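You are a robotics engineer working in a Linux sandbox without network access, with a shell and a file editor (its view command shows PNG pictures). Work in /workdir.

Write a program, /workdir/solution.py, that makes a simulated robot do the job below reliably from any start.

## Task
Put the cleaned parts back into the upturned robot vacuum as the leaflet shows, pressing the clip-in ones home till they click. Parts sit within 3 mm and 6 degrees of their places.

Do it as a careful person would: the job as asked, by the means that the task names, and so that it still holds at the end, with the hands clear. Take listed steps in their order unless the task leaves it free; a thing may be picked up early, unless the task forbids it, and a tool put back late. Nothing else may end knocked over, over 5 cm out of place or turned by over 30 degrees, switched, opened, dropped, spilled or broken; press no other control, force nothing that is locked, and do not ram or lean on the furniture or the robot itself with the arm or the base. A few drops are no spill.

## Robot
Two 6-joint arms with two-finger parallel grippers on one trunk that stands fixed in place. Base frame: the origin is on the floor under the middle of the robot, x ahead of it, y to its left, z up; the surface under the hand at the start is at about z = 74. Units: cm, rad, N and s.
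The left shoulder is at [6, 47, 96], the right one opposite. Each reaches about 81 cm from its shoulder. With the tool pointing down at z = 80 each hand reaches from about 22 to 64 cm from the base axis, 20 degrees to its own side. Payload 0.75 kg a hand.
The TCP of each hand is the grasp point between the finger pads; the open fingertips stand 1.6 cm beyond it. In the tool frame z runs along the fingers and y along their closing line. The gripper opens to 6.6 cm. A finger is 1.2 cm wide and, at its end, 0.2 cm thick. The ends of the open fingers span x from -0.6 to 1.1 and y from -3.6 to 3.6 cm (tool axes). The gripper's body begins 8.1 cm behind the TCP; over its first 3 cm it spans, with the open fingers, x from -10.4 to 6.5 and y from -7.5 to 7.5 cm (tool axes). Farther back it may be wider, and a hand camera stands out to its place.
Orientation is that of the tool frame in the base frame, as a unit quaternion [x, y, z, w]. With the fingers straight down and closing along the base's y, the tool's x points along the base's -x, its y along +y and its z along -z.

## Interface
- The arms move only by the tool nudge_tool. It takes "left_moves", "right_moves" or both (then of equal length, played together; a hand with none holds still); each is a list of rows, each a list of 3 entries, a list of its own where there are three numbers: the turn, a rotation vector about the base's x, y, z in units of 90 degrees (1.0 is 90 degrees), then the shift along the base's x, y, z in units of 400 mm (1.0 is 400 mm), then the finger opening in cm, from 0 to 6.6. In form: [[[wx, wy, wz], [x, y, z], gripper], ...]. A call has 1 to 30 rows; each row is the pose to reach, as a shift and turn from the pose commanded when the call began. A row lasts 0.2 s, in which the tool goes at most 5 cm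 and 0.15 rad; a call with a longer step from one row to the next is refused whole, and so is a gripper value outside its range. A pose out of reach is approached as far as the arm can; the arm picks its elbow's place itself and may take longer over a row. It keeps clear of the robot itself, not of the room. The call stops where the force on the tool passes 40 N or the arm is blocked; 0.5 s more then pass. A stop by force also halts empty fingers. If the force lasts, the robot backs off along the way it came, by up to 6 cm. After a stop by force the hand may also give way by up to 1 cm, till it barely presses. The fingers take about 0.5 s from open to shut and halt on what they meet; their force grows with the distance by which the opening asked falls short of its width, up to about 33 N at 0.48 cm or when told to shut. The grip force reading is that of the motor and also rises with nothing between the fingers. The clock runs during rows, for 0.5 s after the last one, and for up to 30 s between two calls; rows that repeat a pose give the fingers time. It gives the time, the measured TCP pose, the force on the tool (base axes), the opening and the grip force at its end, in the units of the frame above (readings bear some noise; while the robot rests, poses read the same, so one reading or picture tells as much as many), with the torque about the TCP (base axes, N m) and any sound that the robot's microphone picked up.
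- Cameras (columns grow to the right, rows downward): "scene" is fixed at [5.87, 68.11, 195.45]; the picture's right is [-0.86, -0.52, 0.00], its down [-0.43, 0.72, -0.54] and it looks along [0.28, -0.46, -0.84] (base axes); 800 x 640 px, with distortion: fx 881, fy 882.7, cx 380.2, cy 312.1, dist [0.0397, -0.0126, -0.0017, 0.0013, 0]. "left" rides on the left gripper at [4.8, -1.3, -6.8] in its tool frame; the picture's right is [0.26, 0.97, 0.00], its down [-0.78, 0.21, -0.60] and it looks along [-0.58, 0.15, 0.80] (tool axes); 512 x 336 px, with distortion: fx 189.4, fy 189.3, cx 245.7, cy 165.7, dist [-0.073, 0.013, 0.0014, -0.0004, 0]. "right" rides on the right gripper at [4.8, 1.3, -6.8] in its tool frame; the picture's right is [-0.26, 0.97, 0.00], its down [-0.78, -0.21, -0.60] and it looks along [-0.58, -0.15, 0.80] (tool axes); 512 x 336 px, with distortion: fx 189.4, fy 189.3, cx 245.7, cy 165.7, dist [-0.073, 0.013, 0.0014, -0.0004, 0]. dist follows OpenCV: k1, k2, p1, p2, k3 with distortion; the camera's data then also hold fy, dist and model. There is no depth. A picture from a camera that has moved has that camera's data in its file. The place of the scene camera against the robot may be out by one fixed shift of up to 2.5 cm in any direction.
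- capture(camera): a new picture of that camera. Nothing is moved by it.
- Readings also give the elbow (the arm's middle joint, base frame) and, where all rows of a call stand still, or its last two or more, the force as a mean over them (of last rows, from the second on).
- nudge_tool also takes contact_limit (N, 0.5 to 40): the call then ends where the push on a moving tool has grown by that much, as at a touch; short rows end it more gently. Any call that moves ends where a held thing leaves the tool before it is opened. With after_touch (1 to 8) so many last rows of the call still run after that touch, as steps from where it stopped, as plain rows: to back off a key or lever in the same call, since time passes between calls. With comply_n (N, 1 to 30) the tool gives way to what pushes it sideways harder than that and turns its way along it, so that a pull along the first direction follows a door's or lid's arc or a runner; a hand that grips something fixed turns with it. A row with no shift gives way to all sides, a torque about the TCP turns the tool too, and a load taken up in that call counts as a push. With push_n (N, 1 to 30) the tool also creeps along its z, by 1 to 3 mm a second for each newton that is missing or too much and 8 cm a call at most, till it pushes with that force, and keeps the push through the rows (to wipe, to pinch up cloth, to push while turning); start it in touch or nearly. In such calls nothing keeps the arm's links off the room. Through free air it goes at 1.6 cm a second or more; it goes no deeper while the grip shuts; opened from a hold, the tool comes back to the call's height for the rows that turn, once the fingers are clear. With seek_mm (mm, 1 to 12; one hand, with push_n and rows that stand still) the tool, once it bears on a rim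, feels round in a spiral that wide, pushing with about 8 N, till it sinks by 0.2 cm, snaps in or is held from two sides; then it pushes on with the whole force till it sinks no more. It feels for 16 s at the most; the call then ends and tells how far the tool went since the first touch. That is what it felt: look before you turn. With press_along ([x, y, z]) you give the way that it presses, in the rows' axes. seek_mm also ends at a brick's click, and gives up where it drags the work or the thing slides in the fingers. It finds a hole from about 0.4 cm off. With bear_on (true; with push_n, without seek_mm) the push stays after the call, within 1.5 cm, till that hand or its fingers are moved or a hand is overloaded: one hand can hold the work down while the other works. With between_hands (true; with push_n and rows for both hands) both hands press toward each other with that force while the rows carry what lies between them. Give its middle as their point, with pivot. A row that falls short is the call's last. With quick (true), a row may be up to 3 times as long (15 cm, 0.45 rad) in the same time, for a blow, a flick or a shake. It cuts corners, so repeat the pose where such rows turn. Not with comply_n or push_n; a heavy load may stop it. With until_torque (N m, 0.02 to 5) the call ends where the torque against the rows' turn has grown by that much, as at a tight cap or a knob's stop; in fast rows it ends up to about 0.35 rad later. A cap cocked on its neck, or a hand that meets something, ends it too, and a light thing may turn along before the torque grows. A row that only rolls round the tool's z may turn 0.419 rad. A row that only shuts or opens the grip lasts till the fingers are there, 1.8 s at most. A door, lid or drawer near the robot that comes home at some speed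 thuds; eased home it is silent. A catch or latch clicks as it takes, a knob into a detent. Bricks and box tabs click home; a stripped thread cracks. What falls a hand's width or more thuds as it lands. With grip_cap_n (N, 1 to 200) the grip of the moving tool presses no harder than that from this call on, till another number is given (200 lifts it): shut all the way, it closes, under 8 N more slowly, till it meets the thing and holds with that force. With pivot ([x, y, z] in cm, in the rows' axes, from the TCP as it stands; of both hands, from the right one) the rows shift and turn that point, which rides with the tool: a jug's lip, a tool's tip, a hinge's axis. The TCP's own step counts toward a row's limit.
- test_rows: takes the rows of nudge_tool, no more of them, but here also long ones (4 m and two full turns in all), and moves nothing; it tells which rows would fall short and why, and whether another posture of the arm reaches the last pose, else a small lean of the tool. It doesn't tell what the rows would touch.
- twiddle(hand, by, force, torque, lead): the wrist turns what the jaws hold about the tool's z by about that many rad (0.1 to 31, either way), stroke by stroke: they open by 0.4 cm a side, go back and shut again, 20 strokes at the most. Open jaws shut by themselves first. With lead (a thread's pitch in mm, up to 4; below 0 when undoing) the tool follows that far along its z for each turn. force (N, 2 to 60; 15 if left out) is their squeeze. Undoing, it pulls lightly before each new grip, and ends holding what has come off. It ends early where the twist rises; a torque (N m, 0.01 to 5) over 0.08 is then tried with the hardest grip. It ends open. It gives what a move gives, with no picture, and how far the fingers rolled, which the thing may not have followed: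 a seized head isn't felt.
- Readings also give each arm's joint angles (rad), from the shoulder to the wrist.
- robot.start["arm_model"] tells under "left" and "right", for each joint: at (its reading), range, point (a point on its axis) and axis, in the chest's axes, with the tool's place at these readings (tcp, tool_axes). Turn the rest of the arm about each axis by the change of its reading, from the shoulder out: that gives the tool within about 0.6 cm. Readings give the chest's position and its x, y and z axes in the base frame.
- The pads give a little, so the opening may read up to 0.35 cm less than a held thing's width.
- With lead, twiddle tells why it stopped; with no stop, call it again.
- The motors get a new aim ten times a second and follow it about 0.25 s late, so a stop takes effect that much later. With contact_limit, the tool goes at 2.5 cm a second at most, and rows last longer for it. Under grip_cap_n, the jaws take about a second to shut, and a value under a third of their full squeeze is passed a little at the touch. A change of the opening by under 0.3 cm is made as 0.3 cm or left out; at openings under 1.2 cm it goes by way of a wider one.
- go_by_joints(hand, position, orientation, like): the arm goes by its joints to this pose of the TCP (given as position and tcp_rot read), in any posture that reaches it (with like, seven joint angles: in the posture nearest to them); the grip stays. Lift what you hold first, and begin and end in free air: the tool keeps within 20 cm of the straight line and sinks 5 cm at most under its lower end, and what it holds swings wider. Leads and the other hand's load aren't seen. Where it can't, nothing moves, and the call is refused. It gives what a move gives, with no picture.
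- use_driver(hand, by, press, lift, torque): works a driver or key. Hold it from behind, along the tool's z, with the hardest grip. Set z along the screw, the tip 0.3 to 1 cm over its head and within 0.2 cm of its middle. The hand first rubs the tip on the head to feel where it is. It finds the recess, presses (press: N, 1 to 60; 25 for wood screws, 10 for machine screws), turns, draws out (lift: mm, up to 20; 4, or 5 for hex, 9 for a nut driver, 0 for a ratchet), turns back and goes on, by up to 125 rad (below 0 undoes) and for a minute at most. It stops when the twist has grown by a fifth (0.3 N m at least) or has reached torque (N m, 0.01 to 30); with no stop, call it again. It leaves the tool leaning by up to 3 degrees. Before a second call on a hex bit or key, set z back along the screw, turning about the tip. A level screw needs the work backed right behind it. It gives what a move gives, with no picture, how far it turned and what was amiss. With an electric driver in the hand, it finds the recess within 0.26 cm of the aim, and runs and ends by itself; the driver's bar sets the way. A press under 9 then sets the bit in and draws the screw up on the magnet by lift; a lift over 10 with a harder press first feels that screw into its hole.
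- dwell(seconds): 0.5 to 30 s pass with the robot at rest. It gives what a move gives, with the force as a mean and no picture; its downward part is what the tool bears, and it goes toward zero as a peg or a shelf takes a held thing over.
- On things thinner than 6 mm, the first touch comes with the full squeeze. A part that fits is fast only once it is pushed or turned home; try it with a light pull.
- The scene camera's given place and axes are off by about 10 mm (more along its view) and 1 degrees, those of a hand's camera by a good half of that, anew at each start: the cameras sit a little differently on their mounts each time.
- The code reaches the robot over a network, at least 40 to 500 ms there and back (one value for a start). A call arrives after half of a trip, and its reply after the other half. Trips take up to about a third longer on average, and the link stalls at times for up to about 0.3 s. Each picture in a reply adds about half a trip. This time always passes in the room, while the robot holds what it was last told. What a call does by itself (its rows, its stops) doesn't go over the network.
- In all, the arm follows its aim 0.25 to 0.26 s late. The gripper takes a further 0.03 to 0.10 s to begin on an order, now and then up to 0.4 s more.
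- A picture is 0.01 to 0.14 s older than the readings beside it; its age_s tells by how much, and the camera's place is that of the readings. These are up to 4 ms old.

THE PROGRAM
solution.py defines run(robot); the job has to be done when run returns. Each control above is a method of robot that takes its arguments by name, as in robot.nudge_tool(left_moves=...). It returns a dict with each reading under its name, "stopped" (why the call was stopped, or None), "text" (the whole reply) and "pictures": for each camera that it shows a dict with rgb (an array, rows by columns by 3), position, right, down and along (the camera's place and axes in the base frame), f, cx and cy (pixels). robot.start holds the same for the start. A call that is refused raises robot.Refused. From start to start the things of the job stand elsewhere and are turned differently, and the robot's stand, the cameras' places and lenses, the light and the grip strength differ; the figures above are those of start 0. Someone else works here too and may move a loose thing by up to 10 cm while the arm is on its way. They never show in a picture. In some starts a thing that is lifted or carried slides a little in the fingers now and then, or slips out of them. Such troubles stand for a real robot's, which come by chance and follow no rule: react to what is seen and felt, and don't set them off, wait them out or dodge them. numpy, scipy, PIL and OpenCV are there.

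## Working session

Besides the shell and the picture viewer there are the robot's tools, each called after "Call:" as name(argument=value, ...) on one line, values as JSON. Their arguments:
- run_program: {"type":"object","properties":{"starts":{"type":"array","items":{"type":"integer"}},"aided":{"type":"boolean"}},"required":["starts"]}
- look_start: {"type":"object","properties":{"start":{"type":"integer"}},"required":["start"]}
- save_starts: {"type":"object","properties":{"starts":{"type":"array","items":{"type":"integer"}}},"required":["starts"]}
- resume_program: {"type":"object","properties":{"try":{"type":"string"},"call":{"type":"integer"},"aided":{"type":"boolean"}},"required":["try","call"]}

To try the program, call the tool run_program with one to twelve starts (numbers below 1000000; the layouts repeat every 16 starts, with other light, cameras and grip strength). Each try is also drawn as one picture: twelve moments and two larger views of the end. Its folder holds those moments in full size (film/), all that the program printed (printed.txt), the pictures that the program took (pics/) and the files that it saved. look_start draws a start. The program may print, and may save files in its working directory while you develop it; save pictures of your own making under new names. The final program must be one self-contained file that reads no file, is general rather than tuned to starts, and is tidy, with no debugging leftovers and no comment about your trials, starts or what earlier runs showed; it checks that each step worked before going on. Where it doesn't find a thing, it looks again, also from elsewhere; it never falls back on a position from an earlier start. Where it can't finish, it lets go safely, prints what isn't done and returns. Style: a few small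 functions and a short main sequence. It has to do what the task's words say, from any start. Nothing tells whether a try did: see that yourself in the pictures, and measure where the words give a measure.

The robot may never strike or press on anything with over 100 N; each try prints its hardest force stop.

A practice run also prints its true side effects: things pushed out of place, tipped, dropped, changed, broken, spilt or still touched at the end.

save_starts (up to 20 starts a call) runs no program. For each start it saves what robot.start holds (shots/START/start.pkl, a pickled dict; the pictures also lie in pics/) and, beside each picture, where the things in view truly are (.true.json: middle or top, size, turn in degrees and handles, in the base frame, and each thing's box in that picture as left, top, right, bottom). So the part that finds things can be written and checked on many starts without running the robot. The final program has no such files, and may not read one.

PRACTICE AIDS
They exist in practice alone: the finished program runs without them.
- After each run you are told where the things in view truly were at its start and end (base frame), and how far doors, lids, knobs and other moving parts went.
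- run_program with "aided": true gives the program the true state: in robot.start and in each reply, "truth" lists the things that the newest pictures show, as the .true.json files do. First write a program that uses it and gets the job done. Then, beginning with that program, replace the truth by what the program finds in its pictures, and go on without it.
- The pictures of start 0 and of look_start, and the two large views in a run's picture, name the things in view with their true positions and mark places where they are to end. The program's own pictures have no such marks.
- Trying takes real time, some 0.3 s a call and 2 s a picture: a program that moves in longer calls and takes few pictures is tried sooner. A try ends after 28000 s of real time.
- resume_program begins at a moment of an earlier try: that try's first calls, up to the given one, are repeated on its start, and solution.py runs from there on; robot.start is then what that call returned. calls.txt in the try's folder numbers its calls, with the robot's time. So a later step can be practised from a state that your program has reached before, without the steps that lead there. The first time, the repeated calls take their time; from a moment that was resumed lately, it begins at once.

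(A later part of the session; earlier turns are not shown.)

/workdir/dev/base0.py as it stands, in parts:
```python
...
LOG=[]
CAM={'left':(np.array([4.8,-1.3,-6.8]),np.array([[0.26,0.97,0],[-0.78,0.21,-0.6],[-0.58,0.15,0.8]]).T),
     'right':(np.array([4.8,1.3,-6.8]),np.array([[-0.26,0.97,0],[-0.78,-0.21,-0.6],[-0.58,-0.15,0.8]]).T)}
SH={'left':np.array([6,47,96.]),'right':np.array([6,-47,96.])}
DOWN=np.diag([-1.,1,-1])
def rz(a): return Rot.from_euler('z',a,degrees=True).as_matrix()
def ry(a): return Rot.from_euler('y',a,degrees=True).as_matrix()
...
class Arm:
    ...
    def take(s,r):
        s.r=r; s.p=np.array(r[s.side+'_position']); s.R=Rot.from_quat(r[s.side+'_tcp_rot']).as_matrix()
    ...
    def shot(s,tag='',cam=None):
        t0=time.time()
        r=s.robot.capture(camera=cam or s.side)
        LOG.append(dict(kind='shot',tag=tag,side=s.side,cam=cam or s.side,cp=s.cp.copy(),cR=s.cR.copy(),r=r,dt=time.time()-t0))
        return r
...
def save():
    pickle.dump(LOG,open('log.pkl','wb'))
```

```bash
cd /workdir/runs/003_start0; ls . pics film; cut -c1-1500 printed.txt | head -40; cat calls.txt | cut -c1-200; python3 -c "
import pickle
L=pickle.load(open('log.pkl','rb'))
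for l in L[2:6]: print(l['kind'],l['dt'],l['r']['text'],list(l['r'].keys()))
print(L[2]['r'].get('truth'))
print(L[3]['r'].get('truth'))
"
```

```text
.:
calls.txt
film
film.png
log.pkl
pics
printed.txt
solution.py

film:
00_0s.png
01_8s.png
02_8s.png
03_14s.png
04_20s.png
05_25s.png
06_25s.png
07_31s.png
08_36s.png
09_41s.png
10_41s.png
11_42s.png

pics:
000_left.json
000_left.png
000_right.json
000_right.png
000_scene.json
000_scene.png
005_left.json
005_left.png
007_left.json
007_left.png
009_left.json
009_left.png
012_left.json
012_left.png
014_left.json
014_left.png
017_left.json
017_left.png
019_left.json
019_left.png
022_left.json
022_left.png
024_left.json
024_left.png
027_left.json
027_left.png
029_left.json
029_left.png
032_left.json
032_left.png
034_scene.json
034_scene.png
dict_keys(['stopped', 'text', 't', 'left_position', 'left_tcp_rot', 'left_ft_force', 'left_torque', 'left_gripper_width', 'left_gripper_force', 'left_joint angles', 'left_elbow', 'right_position', 'right_tcp_rot', 'right_ft_force', 'right_torque', 'right_gripper_width', 'right_gripper_force', 'right_joint angles', 'right_elbow', 'chest position', 'chest axes', 'truth', 'pictures', 'arm_model'])
[{'name': 'robot vacuum', 'centre': [42.3, -1.5, 77.9], 'size': [31.0, 31.0, 7.9], 'yaw': -87.0, 'tilt': 0, 'foot_top_z': [74.0, 81.9]}, {'name': 'battery pack', 'centre': [31.6, 22.7, 75.0], 'size': [7.2, 3.8, 2.0], 'yaw': -61.0, 'tilt': 0, 'foot_top_z': [74.0, 76.0]}, {'name': 'brush roller', 'centre': [31.4, -32.2, 75.4], 'size': [14.0, 2.8, 2.8], 'yaw': -92.0, 'tilt': 0, 'foot_top_z': [74.0, 76.8]}, {'name': 'brush roller', 'centre': [37.0, -26.5, 75.4], 'size': [14.0, 2.8, 2.8], 'yaw': -90.0, 'tilt': 0, 'foot_top_z': [74.0, 76.8]}, {'name': 'foam filter', 'centre': [67.3, -42.0, 74.6], 'size':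 [5.2, 4.6, 1.3], 'yaw': 9.0, 'tilt': 0, 'foot_top_z': [74.0, 75.3]}, {'name': 'pleated filter', 'centre': [31.6, -52.1, 74.7], 'size': [5.2, 4.6, 1.4], 'yaw': -48.0, 'tilt': 0, 'foot_top_z': [74.0, 75.4]}, {'name': 'battery cover', 'centre': [49.2, 39.7, 74.5], 'size': [8.4, 5.0, 1.0], 'yaw': -89.0, 'tilt': 0, 'foot_top_z': [74.0, 75.0]}, {'name': 'drive wheel unit', 'centre': [52.5, 19.6, 76.7], 'size': [3.2, 7.8, 5.4], 'yaw': -85.0, 'tilt': 0, 'foot_top_z': [74.0, 79.4]}, {'name': 'drive wheel unit', 'centre': [41.8, 22.1, 75.6], 'size': [3.2, 7.8, 5.4], 'yaw': 86.0, 'tilt': 90, 'foot_top_z': [74.0, 77.2]}, {'name': 'swivel caster', 'centre': [39.1, 34.2, 75.7], 'size': [3.1, 3.1, 3.4], 'yaw': 125.0, 'tilt': 0, 'foot_top_z': [74.0, 77.3]}, {'name': 'side brush', 'centre': [57.6, 28.0, 74.8], 'size': [9.2, 2.2, 1.7], 'yaw': 88.0, 'tilt': 0, 'foot_top_z': [74.0, 75.7]}, {'name': 's
 right t 3.0 cmd [ 30. -40. 105.] err [0.39 0.36 0.49] rot [ 0.573 -0.115 -0.344] F [3.4, 0.4, 2.1] stop None [] 1.1s
t: 3.0
left_position: [36.01, 21.2, 105.0]
left_tcp_rot: [0.001, 1.0, 0.009, -0.008]
left_ft_force: [-1.8, 0.7, -1.2]
left_torque: [-0.05, -0.02, -0.03]
left_gripper_width: 6.6
left_gripper_force: 0.1
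left_joint angles: [0.71, 0.138, 0.0, 1.429, -0.002, 1.597, 0.707]
left_elbow: [13.6, 40.41, 124.89]
right_position: [30.39, -39.64, 105.49]
right_tcp_rot: [0.003, 1.0, 0.005, 0.001]
right_ft_force: [3.4, 0.4, 2.1]
right_torque: [-0.04, -0.1, -0.05]
right_gripper_width: 6.6
right_gripper_force: 0.1
right_joint angles: [0.284, -0.347, 0.0, 1.944, 0.01, 1.541, 0.29]
right_elbow: [1.6, -48.3, 126.19]
right joints allow a turn about the tool's z of: [2.793, -3.316]
chest position: [0.01, 0.01, 96.01]
chest axes: [[1.0, 0.0, 0.0], [0.0, 1.0, 0.0], [0.0, 0.0, 1.0]]
 left t 4.6 cmd [ 40.  28. 105.] err [ 0.1  -0.07 -0.21] rot [0.229 0.688 0.229] F [5.9, -3.0, 2.5] stop None [] 0.6s
leaf8_14 left t 7.8 cmd [74.487 41.95  97.713] err [-9.597 -4.     0.747] rot [-0.356  5.711  0.069] F [-2.3, 0.6, -0.4] stop None [] 1.2s
leaf8_5 left t 9.9 cmd [74.037 32.95  97.713] err [-9.337  2.98   1.427] rot [-0.523  4.559 -0.416] F [-2.2, 1.5, -0.1] stop None [] 0.6s
leaf8_-5 left t 11.9 cmd [73.537 22.95  97.713] err [-9.187 11.41   1.107] rot [-0.395  4.902 -0.514] F [-2.3, 0.8, 0.1] stop None [] 0.5s
leaf8_-14 left t 13.7 cmd [73.087 13.95  97.713] err [-8.957 19.35   1.137] rot [-0.523  4.787 -0.416] F [-1.8, 1.0, 1.1] stop None [] 0.8s
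leaf0_14 left t 17.5 cmd [69.687 41.95  91.313] err [-9.297 19.21   1.717] rot [-1.053  4.092  0.093] F [-0.7, -0.1, 2.5] stop None [] 1.4s
leaf0_5 left t 20.2 cmd [69.237 32.95  91.313] err [-9.097 19.24   0.467] rot [-1.191  5.358 -0.619] F [9.7, 1.2, -0.4] stop None [] 0.8s
leaf0_-5 left t 22.8 cmd [68.737 22.95  91.313] err [-9.197 19.39   0.357] rot [-0.735  5.482 -0.559] F [6.7, -0.4, -0.7] stop None [] 0.8s
leaf0_-14 left t 25.3 cmd [68.287 13.95  91.313] err [-9.337 19.53   1.477] rot [-0.508  4.673 -0.529] F [-7.8, 2.4, -1.5] stop None [] 1.1s
leaf-7_14 left t 28.9 cmd [65.487 41.95  85.713] err [-9.617 19.11   1.667] rot [-1.166  4.673  0.078] F [-7.6, -2.5, -0.7] stop None [] 1.3s
leaf-7_5 left t 31.4 cmd [65.037 32.95  85.713] err [-9.287 19.43   0.877] rot [-1.206  5.358 -0.506] F [8.0, 0.6, -1.2] stop None [] 0.8s
leaf-7_-5 left t 33.9 cmd [64.537 22.95  85.713] err [-9.217 19.41   0.857] rot [-0.751  5.244 -0.446] F [7.0, -1.1, -1.6] stop None [] 0.7s
leaf-7_-14 left t 36.4 cmd [64.087 13.95  85.713] err [-9.437 19.56   1.777] rot [-0.523  4.559 -0.416] F [-5.7, 1.8, 0.2] stop None [] 0.8s
taken
dict_keys(['stopped', 'text', 'taken', 'truth', 'pictures'])
 left t 40.6 cmd [ 36.  25. 105.] err [-8.68 19.11  2.12] rot [-0.459  3.784 -0.115] F [2.7, -2.2, 1.2] stop None [] 1.7s
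1 3.0 s nudge_tool
2 4.6 s nudge_tool
3 7.8 s nudge_tool
4 8.3 s capture
5 9.9 s nudge_tool
6 10.4 s capture
7 11.9 s nudge_tool
8 12.3 s capture
9 13.7 s nudge_tool
10 14.2 s capture
11 17.5 s nudge_tool
12 18.1 s capture
13 20.2 s nudge_tool
14 20.7 s capture
15 22.8 s nudge_tool
16 23.3 s capture
17 25.3 s nudge_tool
18 25.8 s capture
19 28.9 s nudge_tool
20 29.4 s capture
21 31.4 s nudge_tool
22 31.9 s capture
23 33.9 s nudge_tool
24 34.4 s capture
25 36.4 s nudge_tool
26 37.0 s capture
27 40.6 s nudge_tool
28 41.2 s capture
move 1.177198886871338 t: 7.8
left_position: [64.89, 37.95, 98.46]
left_tcp_rot: [-0.001, 0.997, -0.003, 0.081]
left_ft_force: [-2.3, 0.6, -0.4]
left_torque: [0.06, 0.09, 0.11]
left_gripper_width: 6.6
left_gripper_force: 0.2
left_joint angles: [0.159, 0.977, 0.0, 0.244, -0.021, 1.761, 0.157]
left_elbow: [33.81, 42.52, 107.91]
left hand out of reach, approached as far as the arm can: row 10 (row 10: the arm is stretched; short by 1.7 cm and 0.017 rad)
right_position: [30.3, -39.67, 105.45]
right_tcp_rot: [0.002, 1.0, 0.005, 0.0]
right_ft_force: [2.9, 0.7, 0.7]
right_torque: [-0.04, -0.04, -0.05]
right_gripper_width: 6.6
right_gripper_force: 0.1
right_joint angles: [0.284, -0.349, 0.0, 1.948, 0.01, 1.541, 0.288]
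right_elbow: [1.5, -48.29, 126.19]
left joints allow a turn about the tool's z of: [3.142, -2.793]
chest position: [0.01, 0.01, 96.01]
chest axes: [[1.0, 0.0, 0.0], [0.0, 1.0, 0.0], [0.0, 0.0, 1.0]] ['stopped', 'text', 't', 'left_position', 'left_tcp_rot', 'left_ft_force', 'left_torque', 'left_gripper_width', 'left_gripper_force', 'left_joint angles', 'left_elbow', 'left hand out of reach, approached as far as the arm can', 'right_position', 'right_tcp_rot', 'right_ft_force', 'right_torque', 'right_gripper_width', 'right_gripper_force', 'right_joint angles', 'right_elbow', "left joints allow a turn about the tool's z of", 'chest position', 'chest axes', 'truth', 'pictures']
shot 1.0333893299102783 taken ['stopped', 'text', 'taken', 'truth', 'pictures']
move 0.6339187622070312 t: 9.9
left_position: [64.7, 35.93, 99.14]
left_tcp_rot: [0.003, 0.996, -0.005, 0.091]
left_ft_force: [-2.2, 1.5, -0.1]
left_torque: [-0.04, -0.05, -0.1]
left_gripper_width: 6.6
left_gripper_force: 0.1
left_joint angles: [0.194, 0.974, 0.0, 0.225, -0.024, 1.759, 0.18]
left_elbow: [33.6, 41.6, 107.91]
left hand out of reach, approached as far as the arm can: row 2 (row 2: the arm is stretched; short by 2.3 cm and 0.0 rad)
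right_position: [30.28, -39.68, 105.44]
right_tcp_rot: [0.002, 1.0, 0.005, 0.0]
right_ft_force: [3.7, 1.6, 1.5]
right_torque: [-0.07, -0.05, -0.07]
right_gripper_width: 6.6
right_gripper_force: 0.0
right_joint angles: [0.284, -0.349, 0.0, 1.948, 0.01, 1.541, 0.288]
right_elbow: [1.5, -48.29, 126.19]
left joints allow a turn about the tool's z of: [3.142, -2.793]
chest position: [0.01, 0.01, 96.01]
chest axes: [[1.0, 0.0, 0.0], [0.0, 1.0, 0.0], [0.0, 0.0, 1.0]] ['stopped', 'text', 't', 'left_position', 'left_tcp_rot', 'left_ft_force', 'left_torque', 'left_gripper_width', 'left_gripper_force', 'left_joint angles', 'left_elbow', 'left hand out of reach, approached as far as the arm can', 'right_position', 'right_tcp_rot', 'right_ft_force', 'right_torque', 'right_gripper_width', 'right_gripper_force', 'right_joint angles', 'right_elbow', "left joints allow a turn about the tool's z of", 'chest position', 'chest axes', 'truth', 'pictures']
shot 0.6890316009521484 taken ['stopped', 'text', 'taken', 'truth', 'pictures']
[{'name': 'robot vacuum', 'centre': [42.3, -1.5, 77.9], 'size': [31.0, 31.0, 7.9], 'yaw': -87.0, 'tilt': 0, 'foot_top_z': [74.0, 81.9]}, {'name': 'battery pack', 'centre': [31.6, 22.7, 75.0], 'size': [7.2, 3.8, 2.0], 'yaw': -61.0, 'tilt': 0, 'foot_top_z': [74.0, 76.0]}, {'name': 'brush roller', 'centre': [31.4, -32.2, 75.4], 'size': [14.0, 2.8, 2.8], 'yaw': -92.0, 'tilt': 0, 'foot_top_z': [74.0, 76.8]}, {'name': 'brush roller', 'centre': [37.0, -26.5, 75.4], 'size': [14.0, 2.8, 2.8], 'yaw': -90.0, 'tilt': 0, 'foot_top_z': [74.0, 76.8]}, {'name': 'foam filter', 'centre': [67.3, -42.0, 74.6], 'size': [5.2, 4.6, 1.3], 'yaw': 9.0, 'tilt': 0, 'foot_top_z': [74.0, 75.3]}, {'name': 'pleated filter', 'centre': [31.6, -52.1, 74.7], 'size': [5.2, 4.6, 1.4], 'yaw': -48.0,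 'tilt': 0, 'foot_top_z': [74.0, 75.4]}, {'name': 'battery cover', 'centre': [49.2, 39.7, 74.5], 'size': [8.4, 5.0, 1.0], 'yaw': -89.0, 'tilt': 0, 'foot_top_z': [74.0, 75.0]}, {'name': 'drive wheel unit', 'centre': [52.5, 19.6, 76.7], 'size': [3.2, 7.8, 5.4], 'yaw': -85.0, 'tilt': 0, 'foot_top_z': [74.0, 79.4]}, {'name': 'drive wheel unit', 'centre': [41.8, 22.1, 75.6], 'size': [3.2, 7.8, 5.4], 'yaw': 86.0, 'tilt': 90, 'foot_top_z': [74.0, 77.2]}, {'name': 'swivel caster', 'centre': [39.1, 34.2, 75.7], 'size': [3.1, 3.1, 3.4], 'yaw': 125.0, 'tilt': 0, 'foot_top_z': [74.0, 77.3]}, {'name': 'side brush', 'centre': [57.6, 28.0, 74.8], 'size': [9.2, 2.2, 1.7], 'yaw': 88.0, 'tilt': 0, 'foot_top_z': [74.0, 75.7]}, {'name': 'side brush', 'centre': [55.7, 40.5, 74.8], 'size': [9.2, 2.2, 1.7], 'yaw': -92.0, 'tilt': 0, 'foot_top_z': [74.0, 75.7]}, {'name': 'roller guard', 'centre': [49.2, -28.8, 75.2], 'size': [17.0, 7.6, 2.4], 'yaw': -79.0, 'tilt': 0, 'foot_top_z': [74.0, 76.4]}, {'name': 'dust cassette', 'centre': [72.2, -25.0, 76.0], 'size': [12.0, 5.6, 4.0], 'yaw': 137.0, 'tilt': 0, 'foot_top_z': [74.0, 78.0]}, {'name': 'cassette lid', 'centre': [45.6, -49.5, 74.5], 'size': [12.0, 5.6, 1.0], 'yaw': 121.0, 'tilt': 0, 'foot_top_z': [74.0, 75.0]}, {'name': 'leaflet', 'centre': [74.1, 28.9, 87.3], 'size': [42.0, 19.3, 26.5], 'yaw': -93.0, 'tilt': 0, 'foot_top_z': [74.0, 100.5]}]
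[{'name': 'robot vacuum', 'centre': [42.3, -1.5, 77.9], 'size': [31.0, 31.0, 7.9], 'yaw': -87.0, 'tilt': 0, 'foot_top_z': [74.0, 81.9]}, {'name': 'battery pack', 'centre': [31.6, 22.7, 75.0], 'size': [7.2, 3.8, 2.0], 'yaw': -61.0, 'tilt': 0, 'foot_top_z': [74.0, 76.0]}, {'name': 'brush roller', 'centre': [31.4, -32.2, 75.4], 'size': [14.0, 2.8, 2.8], 'yaw': -92.0, 'tilt': 0, 'foot_top_z': [74.0, 76.8]}, {'name': 'brush roller', 'centre': [37.0, -26.5, 75.4], 'size': [14.0, 2.8, 2.8], 'yaw': -90.0, 'tilt': 0, 'foot_top_z': [74.0, 76.8]}, {'name': 'foam filter', 'centre': [67.3, -42.0, 74.6], 'size': [5.2, 4.6, 1.3], 'yaw': 9.0, 'tilt': 0, 'foot_top_z': [74.0, 75.3]}, {'name': 'pleated filter', 'centre': [31.6, -52.1, 74.7], 'size': [5.2, 4.6, 1.4], 'yaw': -48.0, 'tilt': 0, 'foot_top_z': [74.0, 75.4]}, {'name': 'battery cover', 'centre': [49.2, 39.7, 74.5], 'size': [8.4, 5.0, 1.0], 'yaw': -89.0, 'tilt': 0, 'foot_top_z': [74.0, 75.0]}, {'name': 'drive wheel unit', 'centre': [52.5, 19.6, 76.7], 'size': [3.2, 7.8, 5.4], 'yaw': -85.0, 'tilt': 0, 'foot_top_z': [74.0, 79.4]}, {'name': 'drive wheel unit', 'centre': [41.8, 22.1, 75.6], 'size': [3.2, 7.8, 5.4], 'yaw': 86.0, 'tilt': 90, 'foot_top_z': [74.0, 77.2]}, {'name': 'swivel caster', 'centre': [39.1, 34.2, 75.7], 'size': [3.1, 3.1, 3.4], 'yaw': 125.0, 'tilt': 0, 'foot_top_z': [74.0, 77.3]}, {'name': 'side brush', 'centre': [57.6, 28.0, 74.8], 'size': [9.2, 2.2, 1.7], 'yaw': 88.0, 'tilt': 0, 'foot_top_z': [74.0, 75.7]}, {'name': 'side brush', 'centre': [55.7, 40.5, 74.8], 'size': [9.2, 2.2, 1.7], 'yaw': -92.0, 'tilt': 0, 'foot_top_z': [74.0, 75.7]}, {'name': 'roller guard', 'centre': [49.2, -28.8, 75.2], 'size': [17.0, 7.6, 2.4], 'yaw': -79.0, 'tilt': 0, 'foot_top_z': [74.0, 76.4]}, {'name': 'dust cassette', 'centre': [72.2, -25.0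, 76.0], 'size': [12.0, 5.6, 4.0], 'yaw': 137.0, 'tilt': 0, 'foot_top_z': [74.0, 78.0]}, {'name': 'cassette lid', 'centre': [45.6, -49.5, 74.5], 'size': [12.0, 5.6, 1.0], 'yaw': 121.0, 'tilt': 0, 'foot_top_z': [74.0, 75.0]}, {'name': 'leaflet', 'centre': [74.1, 28.9, 87.3], 'size': [42.0, 19.3, 26.5], 'yaw': -93.0, 'tilt': 0, 'foot_top_z': [74.0, 100.5]}]
```

View /workdir/runs/003_start0/film.png

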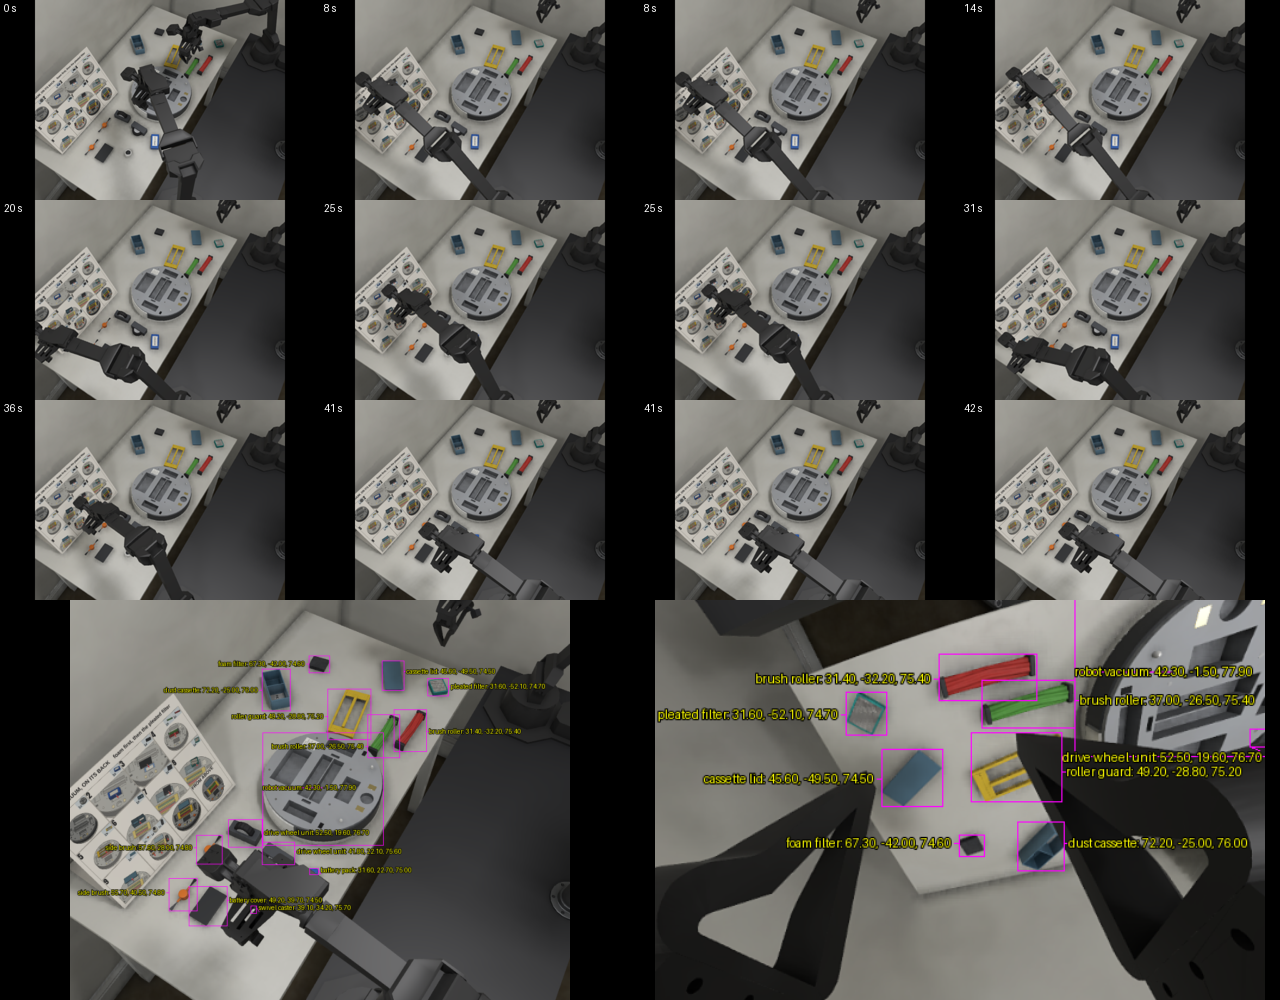

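```bash
cd /workdir; python3 -c "
import cv2,numpy as np
ims=[cv2.imread(f'runs/003_start0/pics/{n:03d}_left.png')[::-1,::-1] for n in [5,12,19,22,29,32]]
ims=[cv2.resize(i,None,fx=1.7,fy=1.7,interpolation=cv2.INTER_CUBIC) for i in ims]
cv2.imwrite('pics/a.png',np.vstack([np.hstack(ims[i:i+2]) for i in (0,2,4)]))
"
```

```text
(no output)
```

View /workdir/pics/a.png

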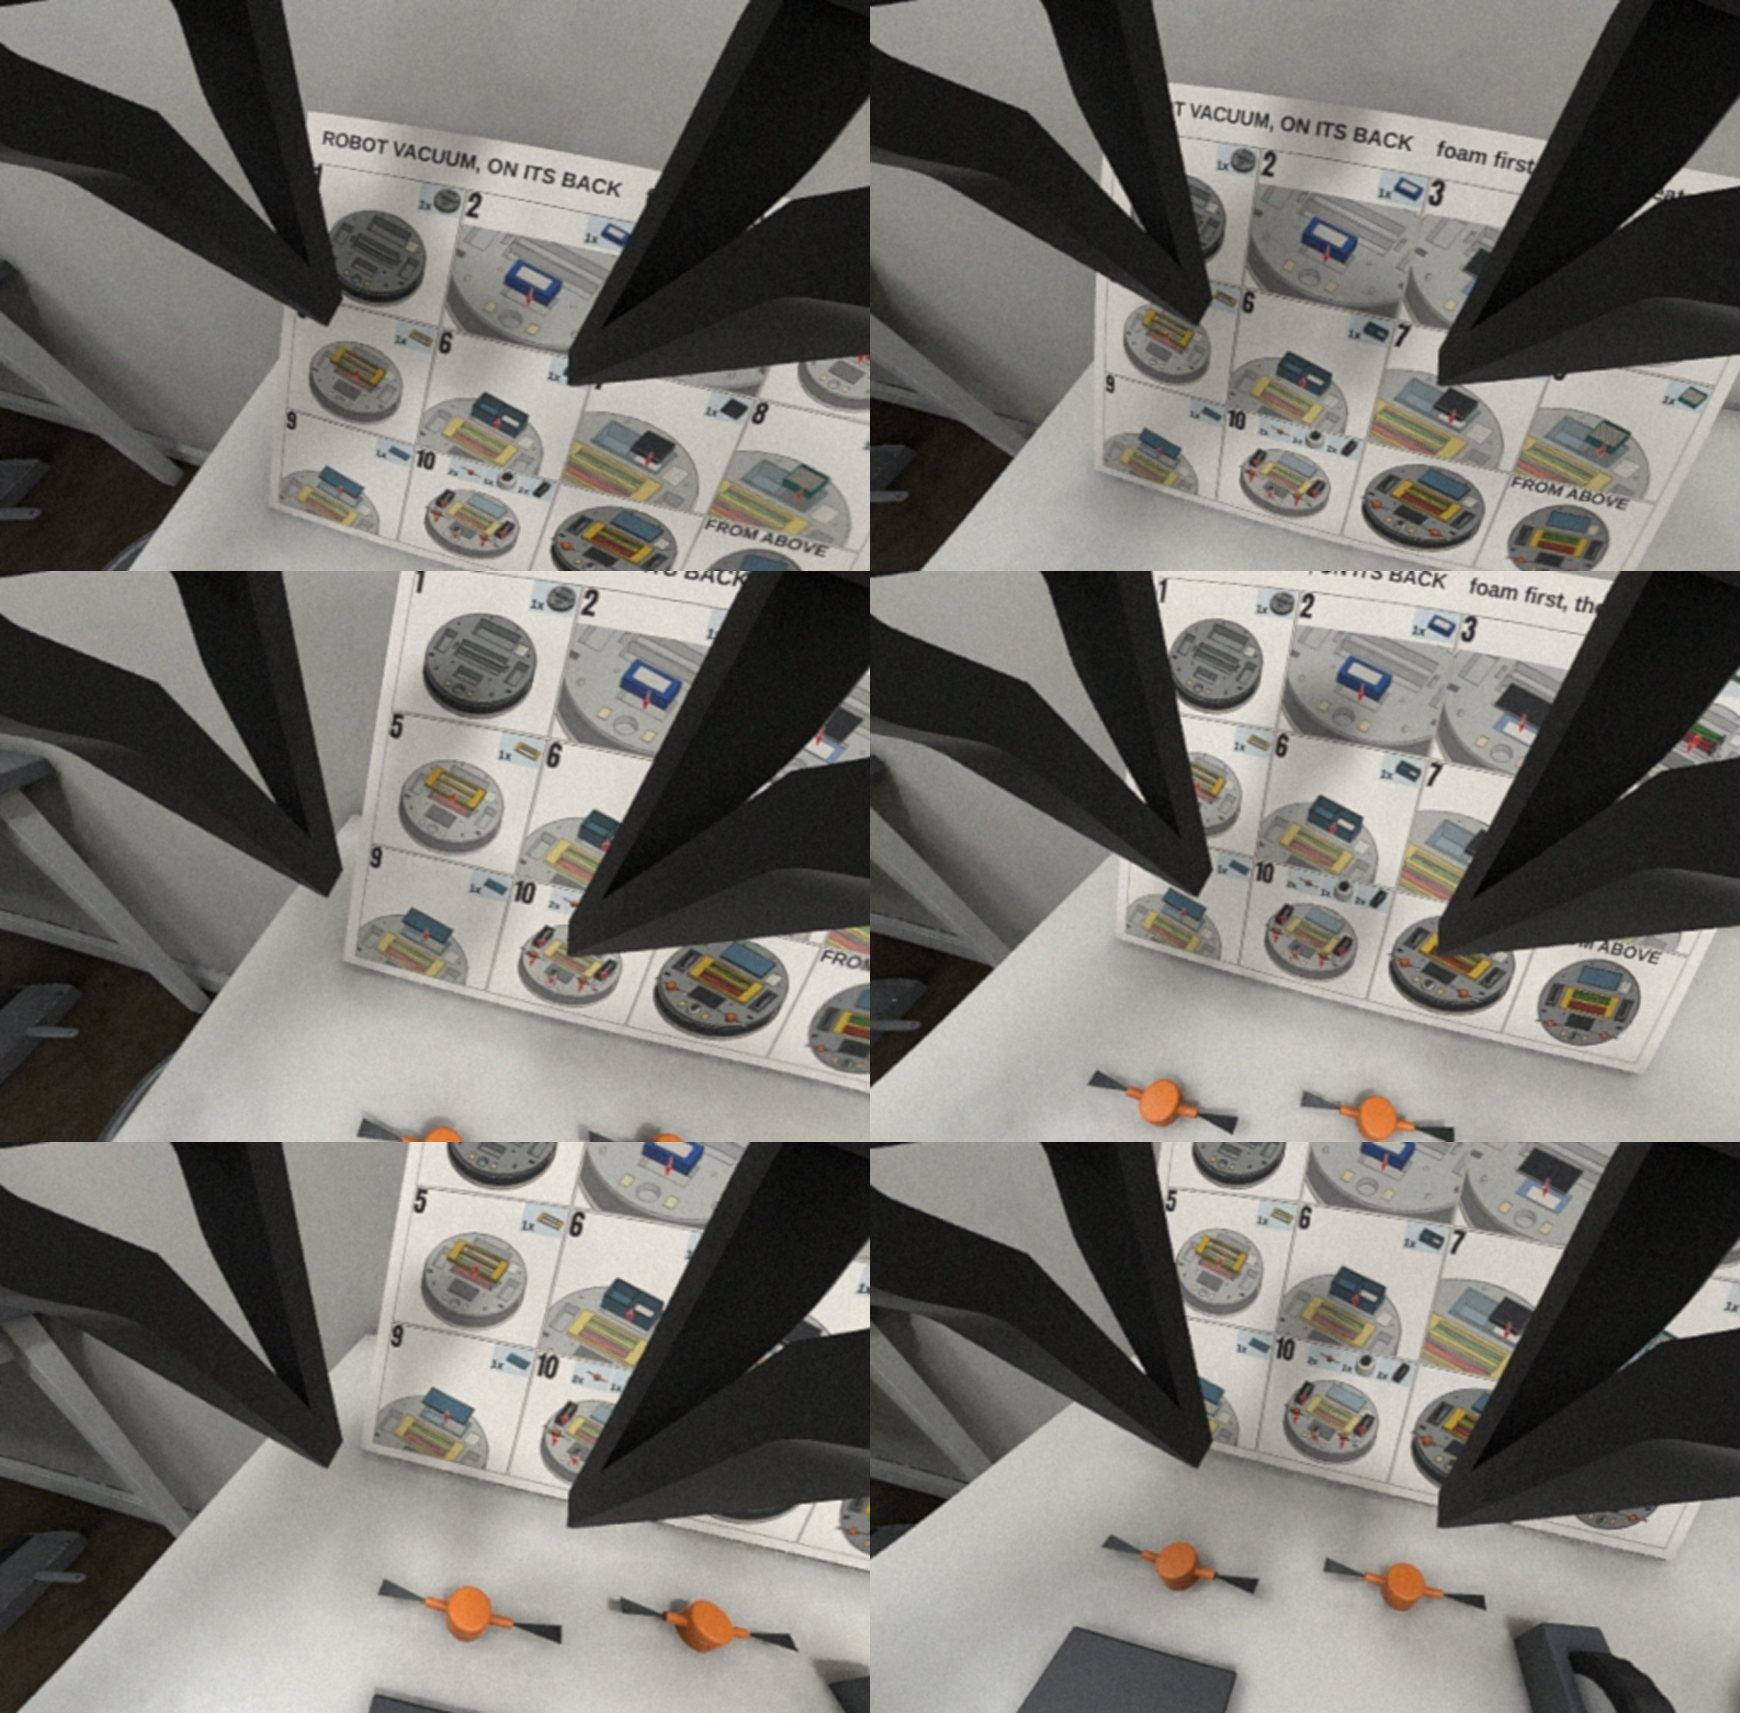

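```bash
cd /workdir && cat >> dev/base0.py <<'EOF'
L1,L2,L3,BEND=30.58,30.0,19.97,0.196
def Rz(a): c,s=np.cos(a),np.sin(a); return np.array([[c,-s,0],[s,c,0],[0,0,1.]])
def Ry(a): c,s=np.cos(a),np.sin(a); return np.array([[c,0,s],[0,1.,0],[-s,0,c]])
def fk(side,q):
    s=1 if side=='right' else -1
    q0,q1,q3,q4,q5,q6=q
    B=Rz(s*q0); a1=q1+BEND; a2=q1+q3
    W=SH[side]+B@np.array([L1*np.sin(a1)+L2*np.sin(a2),0,L1*np.cos(a1)+L2*np.cos(a2)])
    R=B@Ry(a2)@Rz(s*q4)@Ry(q5)@Rz(s*q6)
    return W+L3*R[:,2],R
def ik(side,p,R,maxr=60.0):
    s=1 if side=='right' else -1
    w=p-L3*R[:,2]-SH[side]; d=np.linalg.norm(w)
    if d>maxr or d<14: return None
    th=np.arctan2(w[1],w[0]); el=np.arctan2(np.hypot(w[0],w[1]),w[2])
    a1=el-np.arccos((L1**2+d*d-L2**2)/(2*L1*d)); a2=el+np.arccos((L2**2+d*d-L1**2)/(2*L2*d))
    M=(Rz(th)@Ry(a2)).T@R
    q5=np.arccos(np.clip(M[2,2],-1,1)); q4=np.arctan2(M[1,2],M[0,2]); q6=np.arctan2(M[2,1],-M[2,0])
    q=np.array([s*th,a1-BEND,a2-a1+BEND,s*q4,q5,s*q6])
    if q[1]<-1.7 or q[1]>1.2 or q5>2.15 or q5<0.3 or abs(q4)>1.5 or abs(q6)>2.95: return None
    return q
def joints(r,side): return np.delete(np.array(r[side+'_joint angles']),2)
def arm_goj(s,p,R,g=None,tag='',zmin=0):
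    """joint-space interpolation"""
    if g is not None: s.g=g
    q0=ik(s.side,s.cp,s.cR,61); q1=ik(s.side,np.array(p,float),R)
    if q1 is None or q0 is None: print(tag,'unreachable',q0 is None); return None
    n=2
    while True:
        P=[fk(s.side,q0+(q1-q0)*k/n) for k in range(n+1)]
        P=[(np.array([a[0],a[1],max(a[2],min(zmin,s.cp[2],p[2]))]),b) for a,b in P]
        if all(np.linalg.norm(a[0]-b[0])<3.5 and Rot.from_matrix(a[1]@b[1].T).magnitude()<0.135 for a,b in zip(P,P[1:])): break
        n+=1
    P=P[1:]+[P[-1]]*2
    for i in range(0,len(P),30):
        ch=P[i:i+30]
        acc=[]; 
        for a,b in ch:
            if Rot.from_matrix(b@s.cR.T).magnitude()>2.9: break
            acc.append((a,b))
        for part in (acc,ch[len(acc):]):
            if not part: continue
            rows=[[list(Rot.from_matrix(b@s.cR.T).as_rotvec()/(np.pi/2)),list((a-s.cp)/40),s.g] for a,b in part]
            r=s.robot.nudge_tool(**{s.side+'_moves':rows}); s.cp,s.cR=part[-1]; s.take(r)
            LOG.append(dict(kind='move',tag=tag,side=s.side,cp=s.cp.copy(),cR=s.cR.copy(),r=r))
            odd=[k+str(r[k]) for k in r if 'reach' in k or 'short' in k or 'sound' in k]
            if r['stopped'] or odd: print(tag,r['stopped'],odd); raise SystemExit
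    return r
Arm.goj=arm_goj
EOF
cat dev/base0.py > solution.py; cat >> solution.py <<'EOF'
def pose_for(side,target,yaw,tilt,dist,pix=(0,-0.25)):
    R=rz(yaw)@ry(tilt)@DOWN
    c,C=CAM[side]; d=C@np.array([pix[0],pix[1],1]); d/=np.linalg.norm(d)
    return np.array(target)-R@d*dist-R@c,R
def run(robot):
    A={s:Arm(robot,s) for s in ('left','right')}
    T=robot.start['truth']
    try:
        A['right'].goj([32,-40,100],DOWN)
        vac=np.array(T[0]['centre']); vac[2]=81
        for side in ('left','right'):
            a=A[side]; sg=1 if side=='left' else -1
            for off,dist,tilt,yaw in [((0,0),26,20,0),((0,0),26,20,-40*sg),((0,0),24,-15,-130*sg),((-9,0),14,10,0),((-9,8*sg),13,15,-20*sg),((0,10*sg),14,15,0),((0,8*sg),14,0,-90*sg),((0,8*sg),14,0,90*sg),((0,4*sg),14,-10,-40*sg),((8,4*sg),15,20,160*sg),((0,0),15,20,150*sg),((-6,0),15,20,150*sg),((8,0),15,-25,-40*sg),((0,0),15,-25,-20*sg)]:
                p,R=pose_for(side,vac+[*off,0],yaw,tilt,dist)
                if p[2]>84.5 and a.goj(p,R,tag=f'vac{off}',zmin=90): a.shot('vac')
            for t in T[1:-1]:
                if (t['centre'][1]>0)!=(sg>0): continue
                c=np.array(t['centre'])
                for yaw,tilt in [(0,10),(-80,-10),(80,-10),(160,10),(-150,25),(0,-30)]:
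                    rad=np.degrees(np.arctan2(*(c-SH[side])[[1,0]]))
                    p,R=pose_for(side,c,yaw+rad,tilt,17 if max(t['size'])>11 else 15)
                    p[2]=max(p[2],81.5)
                    if np.hypot(*(p-vac)[:2])<21: p[2]=max(p[2],85)
                    if ik(side,p,R) is None or (p[0]>56 and p[1]>0): continue
                    a.goj(a.cp+[0,0,3],a.cR)
                    if a.goj(p,R,tag=t['name'],zmin=86): a.shot(t['name'])
            a.goj(a.cp+[0,0,8],a.cR)
            a.goj([32,40*sg,100],DOWN)
    finally: save()
EOF
python3 -c "
exec(open('dev/base0.py').read())
d=pickle.load(open('shots/0/start.pkl','rb'))
for s in ('left','right'):
    q=joints(d,s); p,R=fk(s,q); print(p,d[s+'_position'],Rot.from_matrix(R).as_quat(),d[s+'_tcp_rot'],ik(s,p,R),q)
"
```

```text
[ 36.044  21.176 104.978] [36.02, 21.15, 104.98] [ 0.001  1.     0.007 -0.008] [0.001, 1.0, 0.007, -0.008] [ 0.71   0.138  1.431 -0.     1.593  0.707] [0.71  0.138 1.431 0.    1.593 0.707]
[ 33.706 -10.234 102.824] [33.73, -10.25, 102.81] [-0.003  1.    -0.009 -0.007] [-0.003, 1.0, -0.009, -0.007] [ 0.925  0.374  1.162 -0.     1.628  0.918] [0.925 0.374 1.162 0.    1.628 0.918]
```

Call:
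run_program(starts=[8], aided=true)

```text
start 8: the program ran to its end; ended at 152 s after 73 calls; force stops 0; side effects: none; picture: runs/004_start8/film.png
truly, at the start (base frame, cm): robot vacuum middle [37.7, -6.6, 77.9], turned -88.0 degrees; battery pack middle [31.3, 15.5, 75.0], turned 50.0 degrees; brush roller middle [31.9, -26.3, 75.4], turned 5.0 degrees; brush roller middle [67.1, -25.9, 75.4], turned 94.0 degrees; foam filter middle [43.7, -27.1, 74.6], turned -96.0 degrees; pleated filter middle [35.3, -56.3, 74.7], turned -97.0 degrees; battery cover middle [38.1, 43.3, 74.5], turned 84.0 degrees; drive wheel unit middle [26.4, 39.6, 75.6], turned -101.0 degrees; drive wheel unit middle [43.1, 18.3, 75.6], turned -91.0 degrees; swivel caster middle [34.5, 28.3, 75.7], turned -134.0 degrees; side brush middle [52.6, 26.2, 74.8], turned 63.0 degrees; side brush middle [52.6, 37.4, 74.8], turned -107.0 degrees; roller guard middle [28.9, -39.3, 75.2], turned 170.0 degrees; dust cassette middle [52.0, -34.3, 76.0], turned -94.0 degrees; cassette lid middle [51.0, -46.7, 74.5], turned -171.0 degrees; leaflet middle [68.6, 24.1, 87.3], turned -91.0 degrees
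truly, at the end (base frame, cm): robot vacuum middle [37.7, -6.6, 77.9], turned -88.0 degrees; battery pack middle [31.3, 15.5, 75.0], turned 50.0 degrees; brush roller middle [31.9, -26.3, 75.4], turned 5.0 degrees; brush roller middle [67.1, -25.9, 75.4], turned 94.0 degrees; foam filter middle [43.7, -27.1, 74.6], turned -96.0 degrees; pleated filter middle [35.3, -56.3, 74.7], turned -97.0 degrees; battery cover middle [38.1, 43.3, 74.5], turned 84.0 degrees; drive wheel unit middle [26.4, 39.6, 75.6], turned -101.0 degrees; drive wheel unit middle [43.1, 18.3, 75.6], turned -91.0 degrees; swivel caster middle [25.5, 27.0, 75.7], turned -122.0 degrees; side brush middle [52.6, 26.2, 74.8], turned 63.0 degrees; side brush middle [52.6, 37.4, 74.8], turned -107.0 degrees; roller guard middle [28.9, -39.3, 75.2], turned 170.0 degrees; dust cassette middle [52.0, -34.3, 76.0], turned -94.0 degrees; cassette lid middle [51.0, -46.7, 74.5], turned -171.0 degrees
vac(0, 0) unreachable False
vac(0, 0) unreachable False
vac(0, 0) unreachable False
vac(-9, 0) unreachable False
drive wheel unit None ["left hand out of reach, approached as far as the arm canrow 8 (row 8: the arm would meet the robot's body; short by 0.0 cm and 0.052 rad)"]
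```

```bash
cd /workdir; cat > dev/show.py <<'EOF'
import cv2,numpy as np,pickle
def load(run): return pickle.load(open(f'/workdir/runs/{run}/log.pkl','rb'))
def shots(L): return [l for l in L if l['kind']=='shot']
def pic(l): return list(l['r']['pictures'].values())[0]
def sheet(ims,cols,name='a',scale=1,labels=None,gamma=1):
    out=[]
    for k,i in enumerate(ims):
        i=np.ascontiguousarray(i[:,:,::-1]) if i.ndim==3 else cv2.cvtColor(i,cv2.COLOR_GRAY2BGR)
        if gamma!=1: i=(255*(i/255.)**gamma).astype(np.uint8)
        if scale!=1: i=cv2.resize(i,None,fx=scale,fy=scale,interpolation=cv2.INTER_CUBIC if scale>1 else cv2.INTER_AREA)
        cv2.putText(i,str(labels[k] if labels is not None else k),(4,16),0,0.55,(0,255,255),1,cv2.LINE_AA); out.append(i)
    h=max(i.shape[0] for i in out); w=max(i.shape[1] for i in out)
    out=[cv2.copyMakeBorder(i,0,h-i.shape[0],0,w-i.shape[1],0) for i in out]
    while len(out)%cols: out.append(out[0]*0)
    cv2.imwrite(f'/workdir/pics/{name}.png',np.vstack([np.hstack(out[i:i+cols]) for i in range(0,len(out),cols)]))
EOF
cd dev; python3 -c "
from show import *
S=shots(load('004_start8'))
print([(i,l['tag']) for i,l in enumerate(S)])
sheet([pic(l)['rgb'] for l in S[:9]],3)
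"
```

```text
[(0, 'vac'), (1, 'vac'), (2, 'vac'), (3, 'vac'), (4, 'vac'), (5, 'vac'), (6, 'vac'), (7, 'vac'), (8, 'vac'), (9, 'vac'), (10, 'battery pack'), (11, 'battery pack'), (12, 'battery pack'), (13, 'battery pack'), (14, 'battery pack'), (15, 'battery cover'), (16, 'battery cover'), (17, 'battery cover'), (18, 'battery cover'), (19, 'battery cover'), (20, 'drive wheel unit'), (21, 'drive wheel unit'), (22, 'drive wheel unit'), (23, 'drive wheel unit')]
```

View /workdir/pics/a.png

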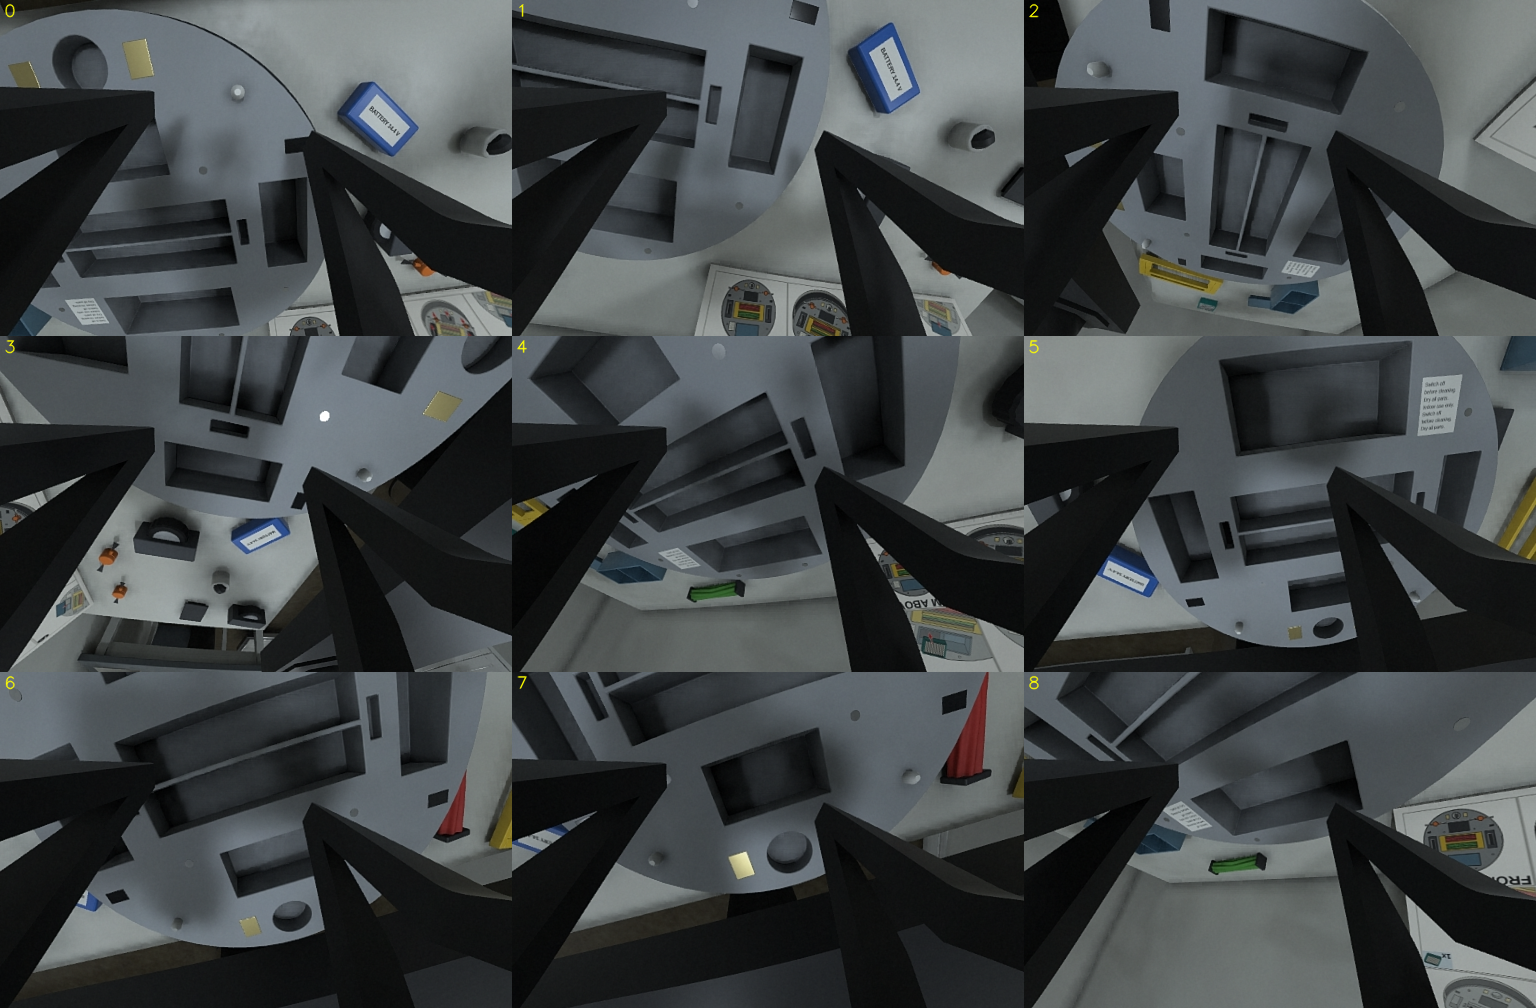

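```bash
cd /workdir/dev; python3 -c "
from show import *
S=shots(load('004_start8'))
sheet([pic(S[i])['rgb'][10:230,100:400] for i in [10,11,13,15,16,18,20,21,22]],3,scale=1.8,gamma=0.65)
import numpy as np
from scipy.spatial.transform import Rotation as Rot
np.set_printoptions(precision=3,suppress=True,linewidth=200)
for s in range(16):
    d=pickle.load(open(f'../shots/{s}/start.pkl','rb'))
    o=[]
    for c in ['left','right']:
        p=d['pictures'][c]; R=Rot.from_quat(d[c+'_tcp_rot']).as_matrix()
        o+=[R.T@(p['position']-d[c+'_position']),R.T@p['along'],R.T@p['right']]
    print(s,*o)
"
```

```text
0 [ 4.706 -1.284 -6.794] [-0.577  0.152  0.802] [ 0.255  0.967 -0.   ] [ 4.766  1.337 -6.719] [-0.577 -0.154  0.802] [-0.258  0.966 -0.   ]
1 [ 4.71  -1.222 -6.79 ] [-0.577  0.152  0.802] [0.256 0.967 0.   ] [ 4.829  1.321 -6.715] [-0.577 -0.152  0.802] [-0.256  0.967 -0.001]
2 [ 4.77  -1.2   -6.764] [-0.576  0.154  0.803] [ 0.257  0.967 -0.002] [ 4.827  1.19  -6.729] [-0.576 -0.151  0.804] [-0.256  0.967 -0.002]
3 [ 4.727 -1.262 -6.791] [-0.576  0.153  0.803] [0.258 0.966 0.   ] [ 4.618  1.267 -6.427] [-0.577 -0.154  0.802] [-0.255  0.967  0.002]
4 [ 4.696 -1.277 -6.758] [-0.575  0.153  0.803] [ 0.256  0.967 -0.   ] [ 4.769  1.368 -6.701] [-0.576 -0.152  0.803] [-0.257  0.966 -0.001]
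5 [ 4.777 -1.187 -6.775] [-0.576  0.153  0.803] [0.257 0.966 0.001] [ 4.847  1.184 -6.72 ] [-0.577 -0.154  0.802] [-0.257  0.967  0.   ]
6 [ 4.734 -1.175 -6.776] [-0.574  0.151  0.804] [0.256 0.967 0.001] [ 4.844  1.234 -6.718] [-0.575 -0.154  0.804] [-0.257  0.966  0.   ]
7 [ 4.779 -1.327 -6.788] [-0.576  0.151  0.803] [ 0.254  0.967 -0.   ] [ 4.646  1.29  -6.697] [-0.576 -0.154  0.803] [-0.259  0.966  0.   ]
8 [ 4.729 -1.197 -6.786] [-0.576  0.152  0.803] [0.256 0.967 0.001] [ 4.843  1.298 -6.718] [-0.577 -0.153  0.803] [-0.256  0.967  0.001]
9 [ 4.796 -1.217 -6.776] [-0.576  0.153  0.803] [ 0.257  0.966 -0.   ] [ 4.743  1.178 -6.709] [-0.577 -0.152  0.803] [-0.255  0.967  0.   ]
10 [ 4.81  -1.323 -6.771] [-0.577  0.152  0.802] [ 0.255  0.967 -0.001] [ 4.685  1.287 -6.69 ] [-0.577 -0.153  0.802] [-0.257  0.966 -0.   ]
11 [ 4.746 -1.3   -6.797] [-0.577  0.154  0.802] [ 0.257  0.966 -0.001] [ 4.696  1.307 -6.719] [-0.577 -0.152  0.803] [-0.256  0.967 -0.001]
12 [ 4.822 -1.256 -6.807] [-0.577  0.152  0.802] [0.256 0.967 0.001] [ 4.705  1.129 -6.68 ] [-0.578 -0.153  0.802] [-0.256  0.967  0.001]
13 [ 4.697 -1.322 -6.772] [-0.578  0.153  0.801] [0.256 0.967 0.   ] [ 4.727  1.361 -6.722] [-0.578 -0.155  0.802] [-0.258  0.966  0.   ]
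14 [ 4.807 -1.26  -6.794] [-0.577  0.153  0.802] [0.257 0.967 0.   ] [ 4.683  1.187 -6.716] [-0.576 -0.153  0.803] [-0.257  0.966 -0.   ]
15 [ 4.707 -1.247 -6.791] [-0.575  0.152  0.804] [ 0.255  0.967 -0.   ] [ 4.829  1.314 -6.709] [-0.575 -0.153  0.804] [-0.258  0.966 -0.001]
```

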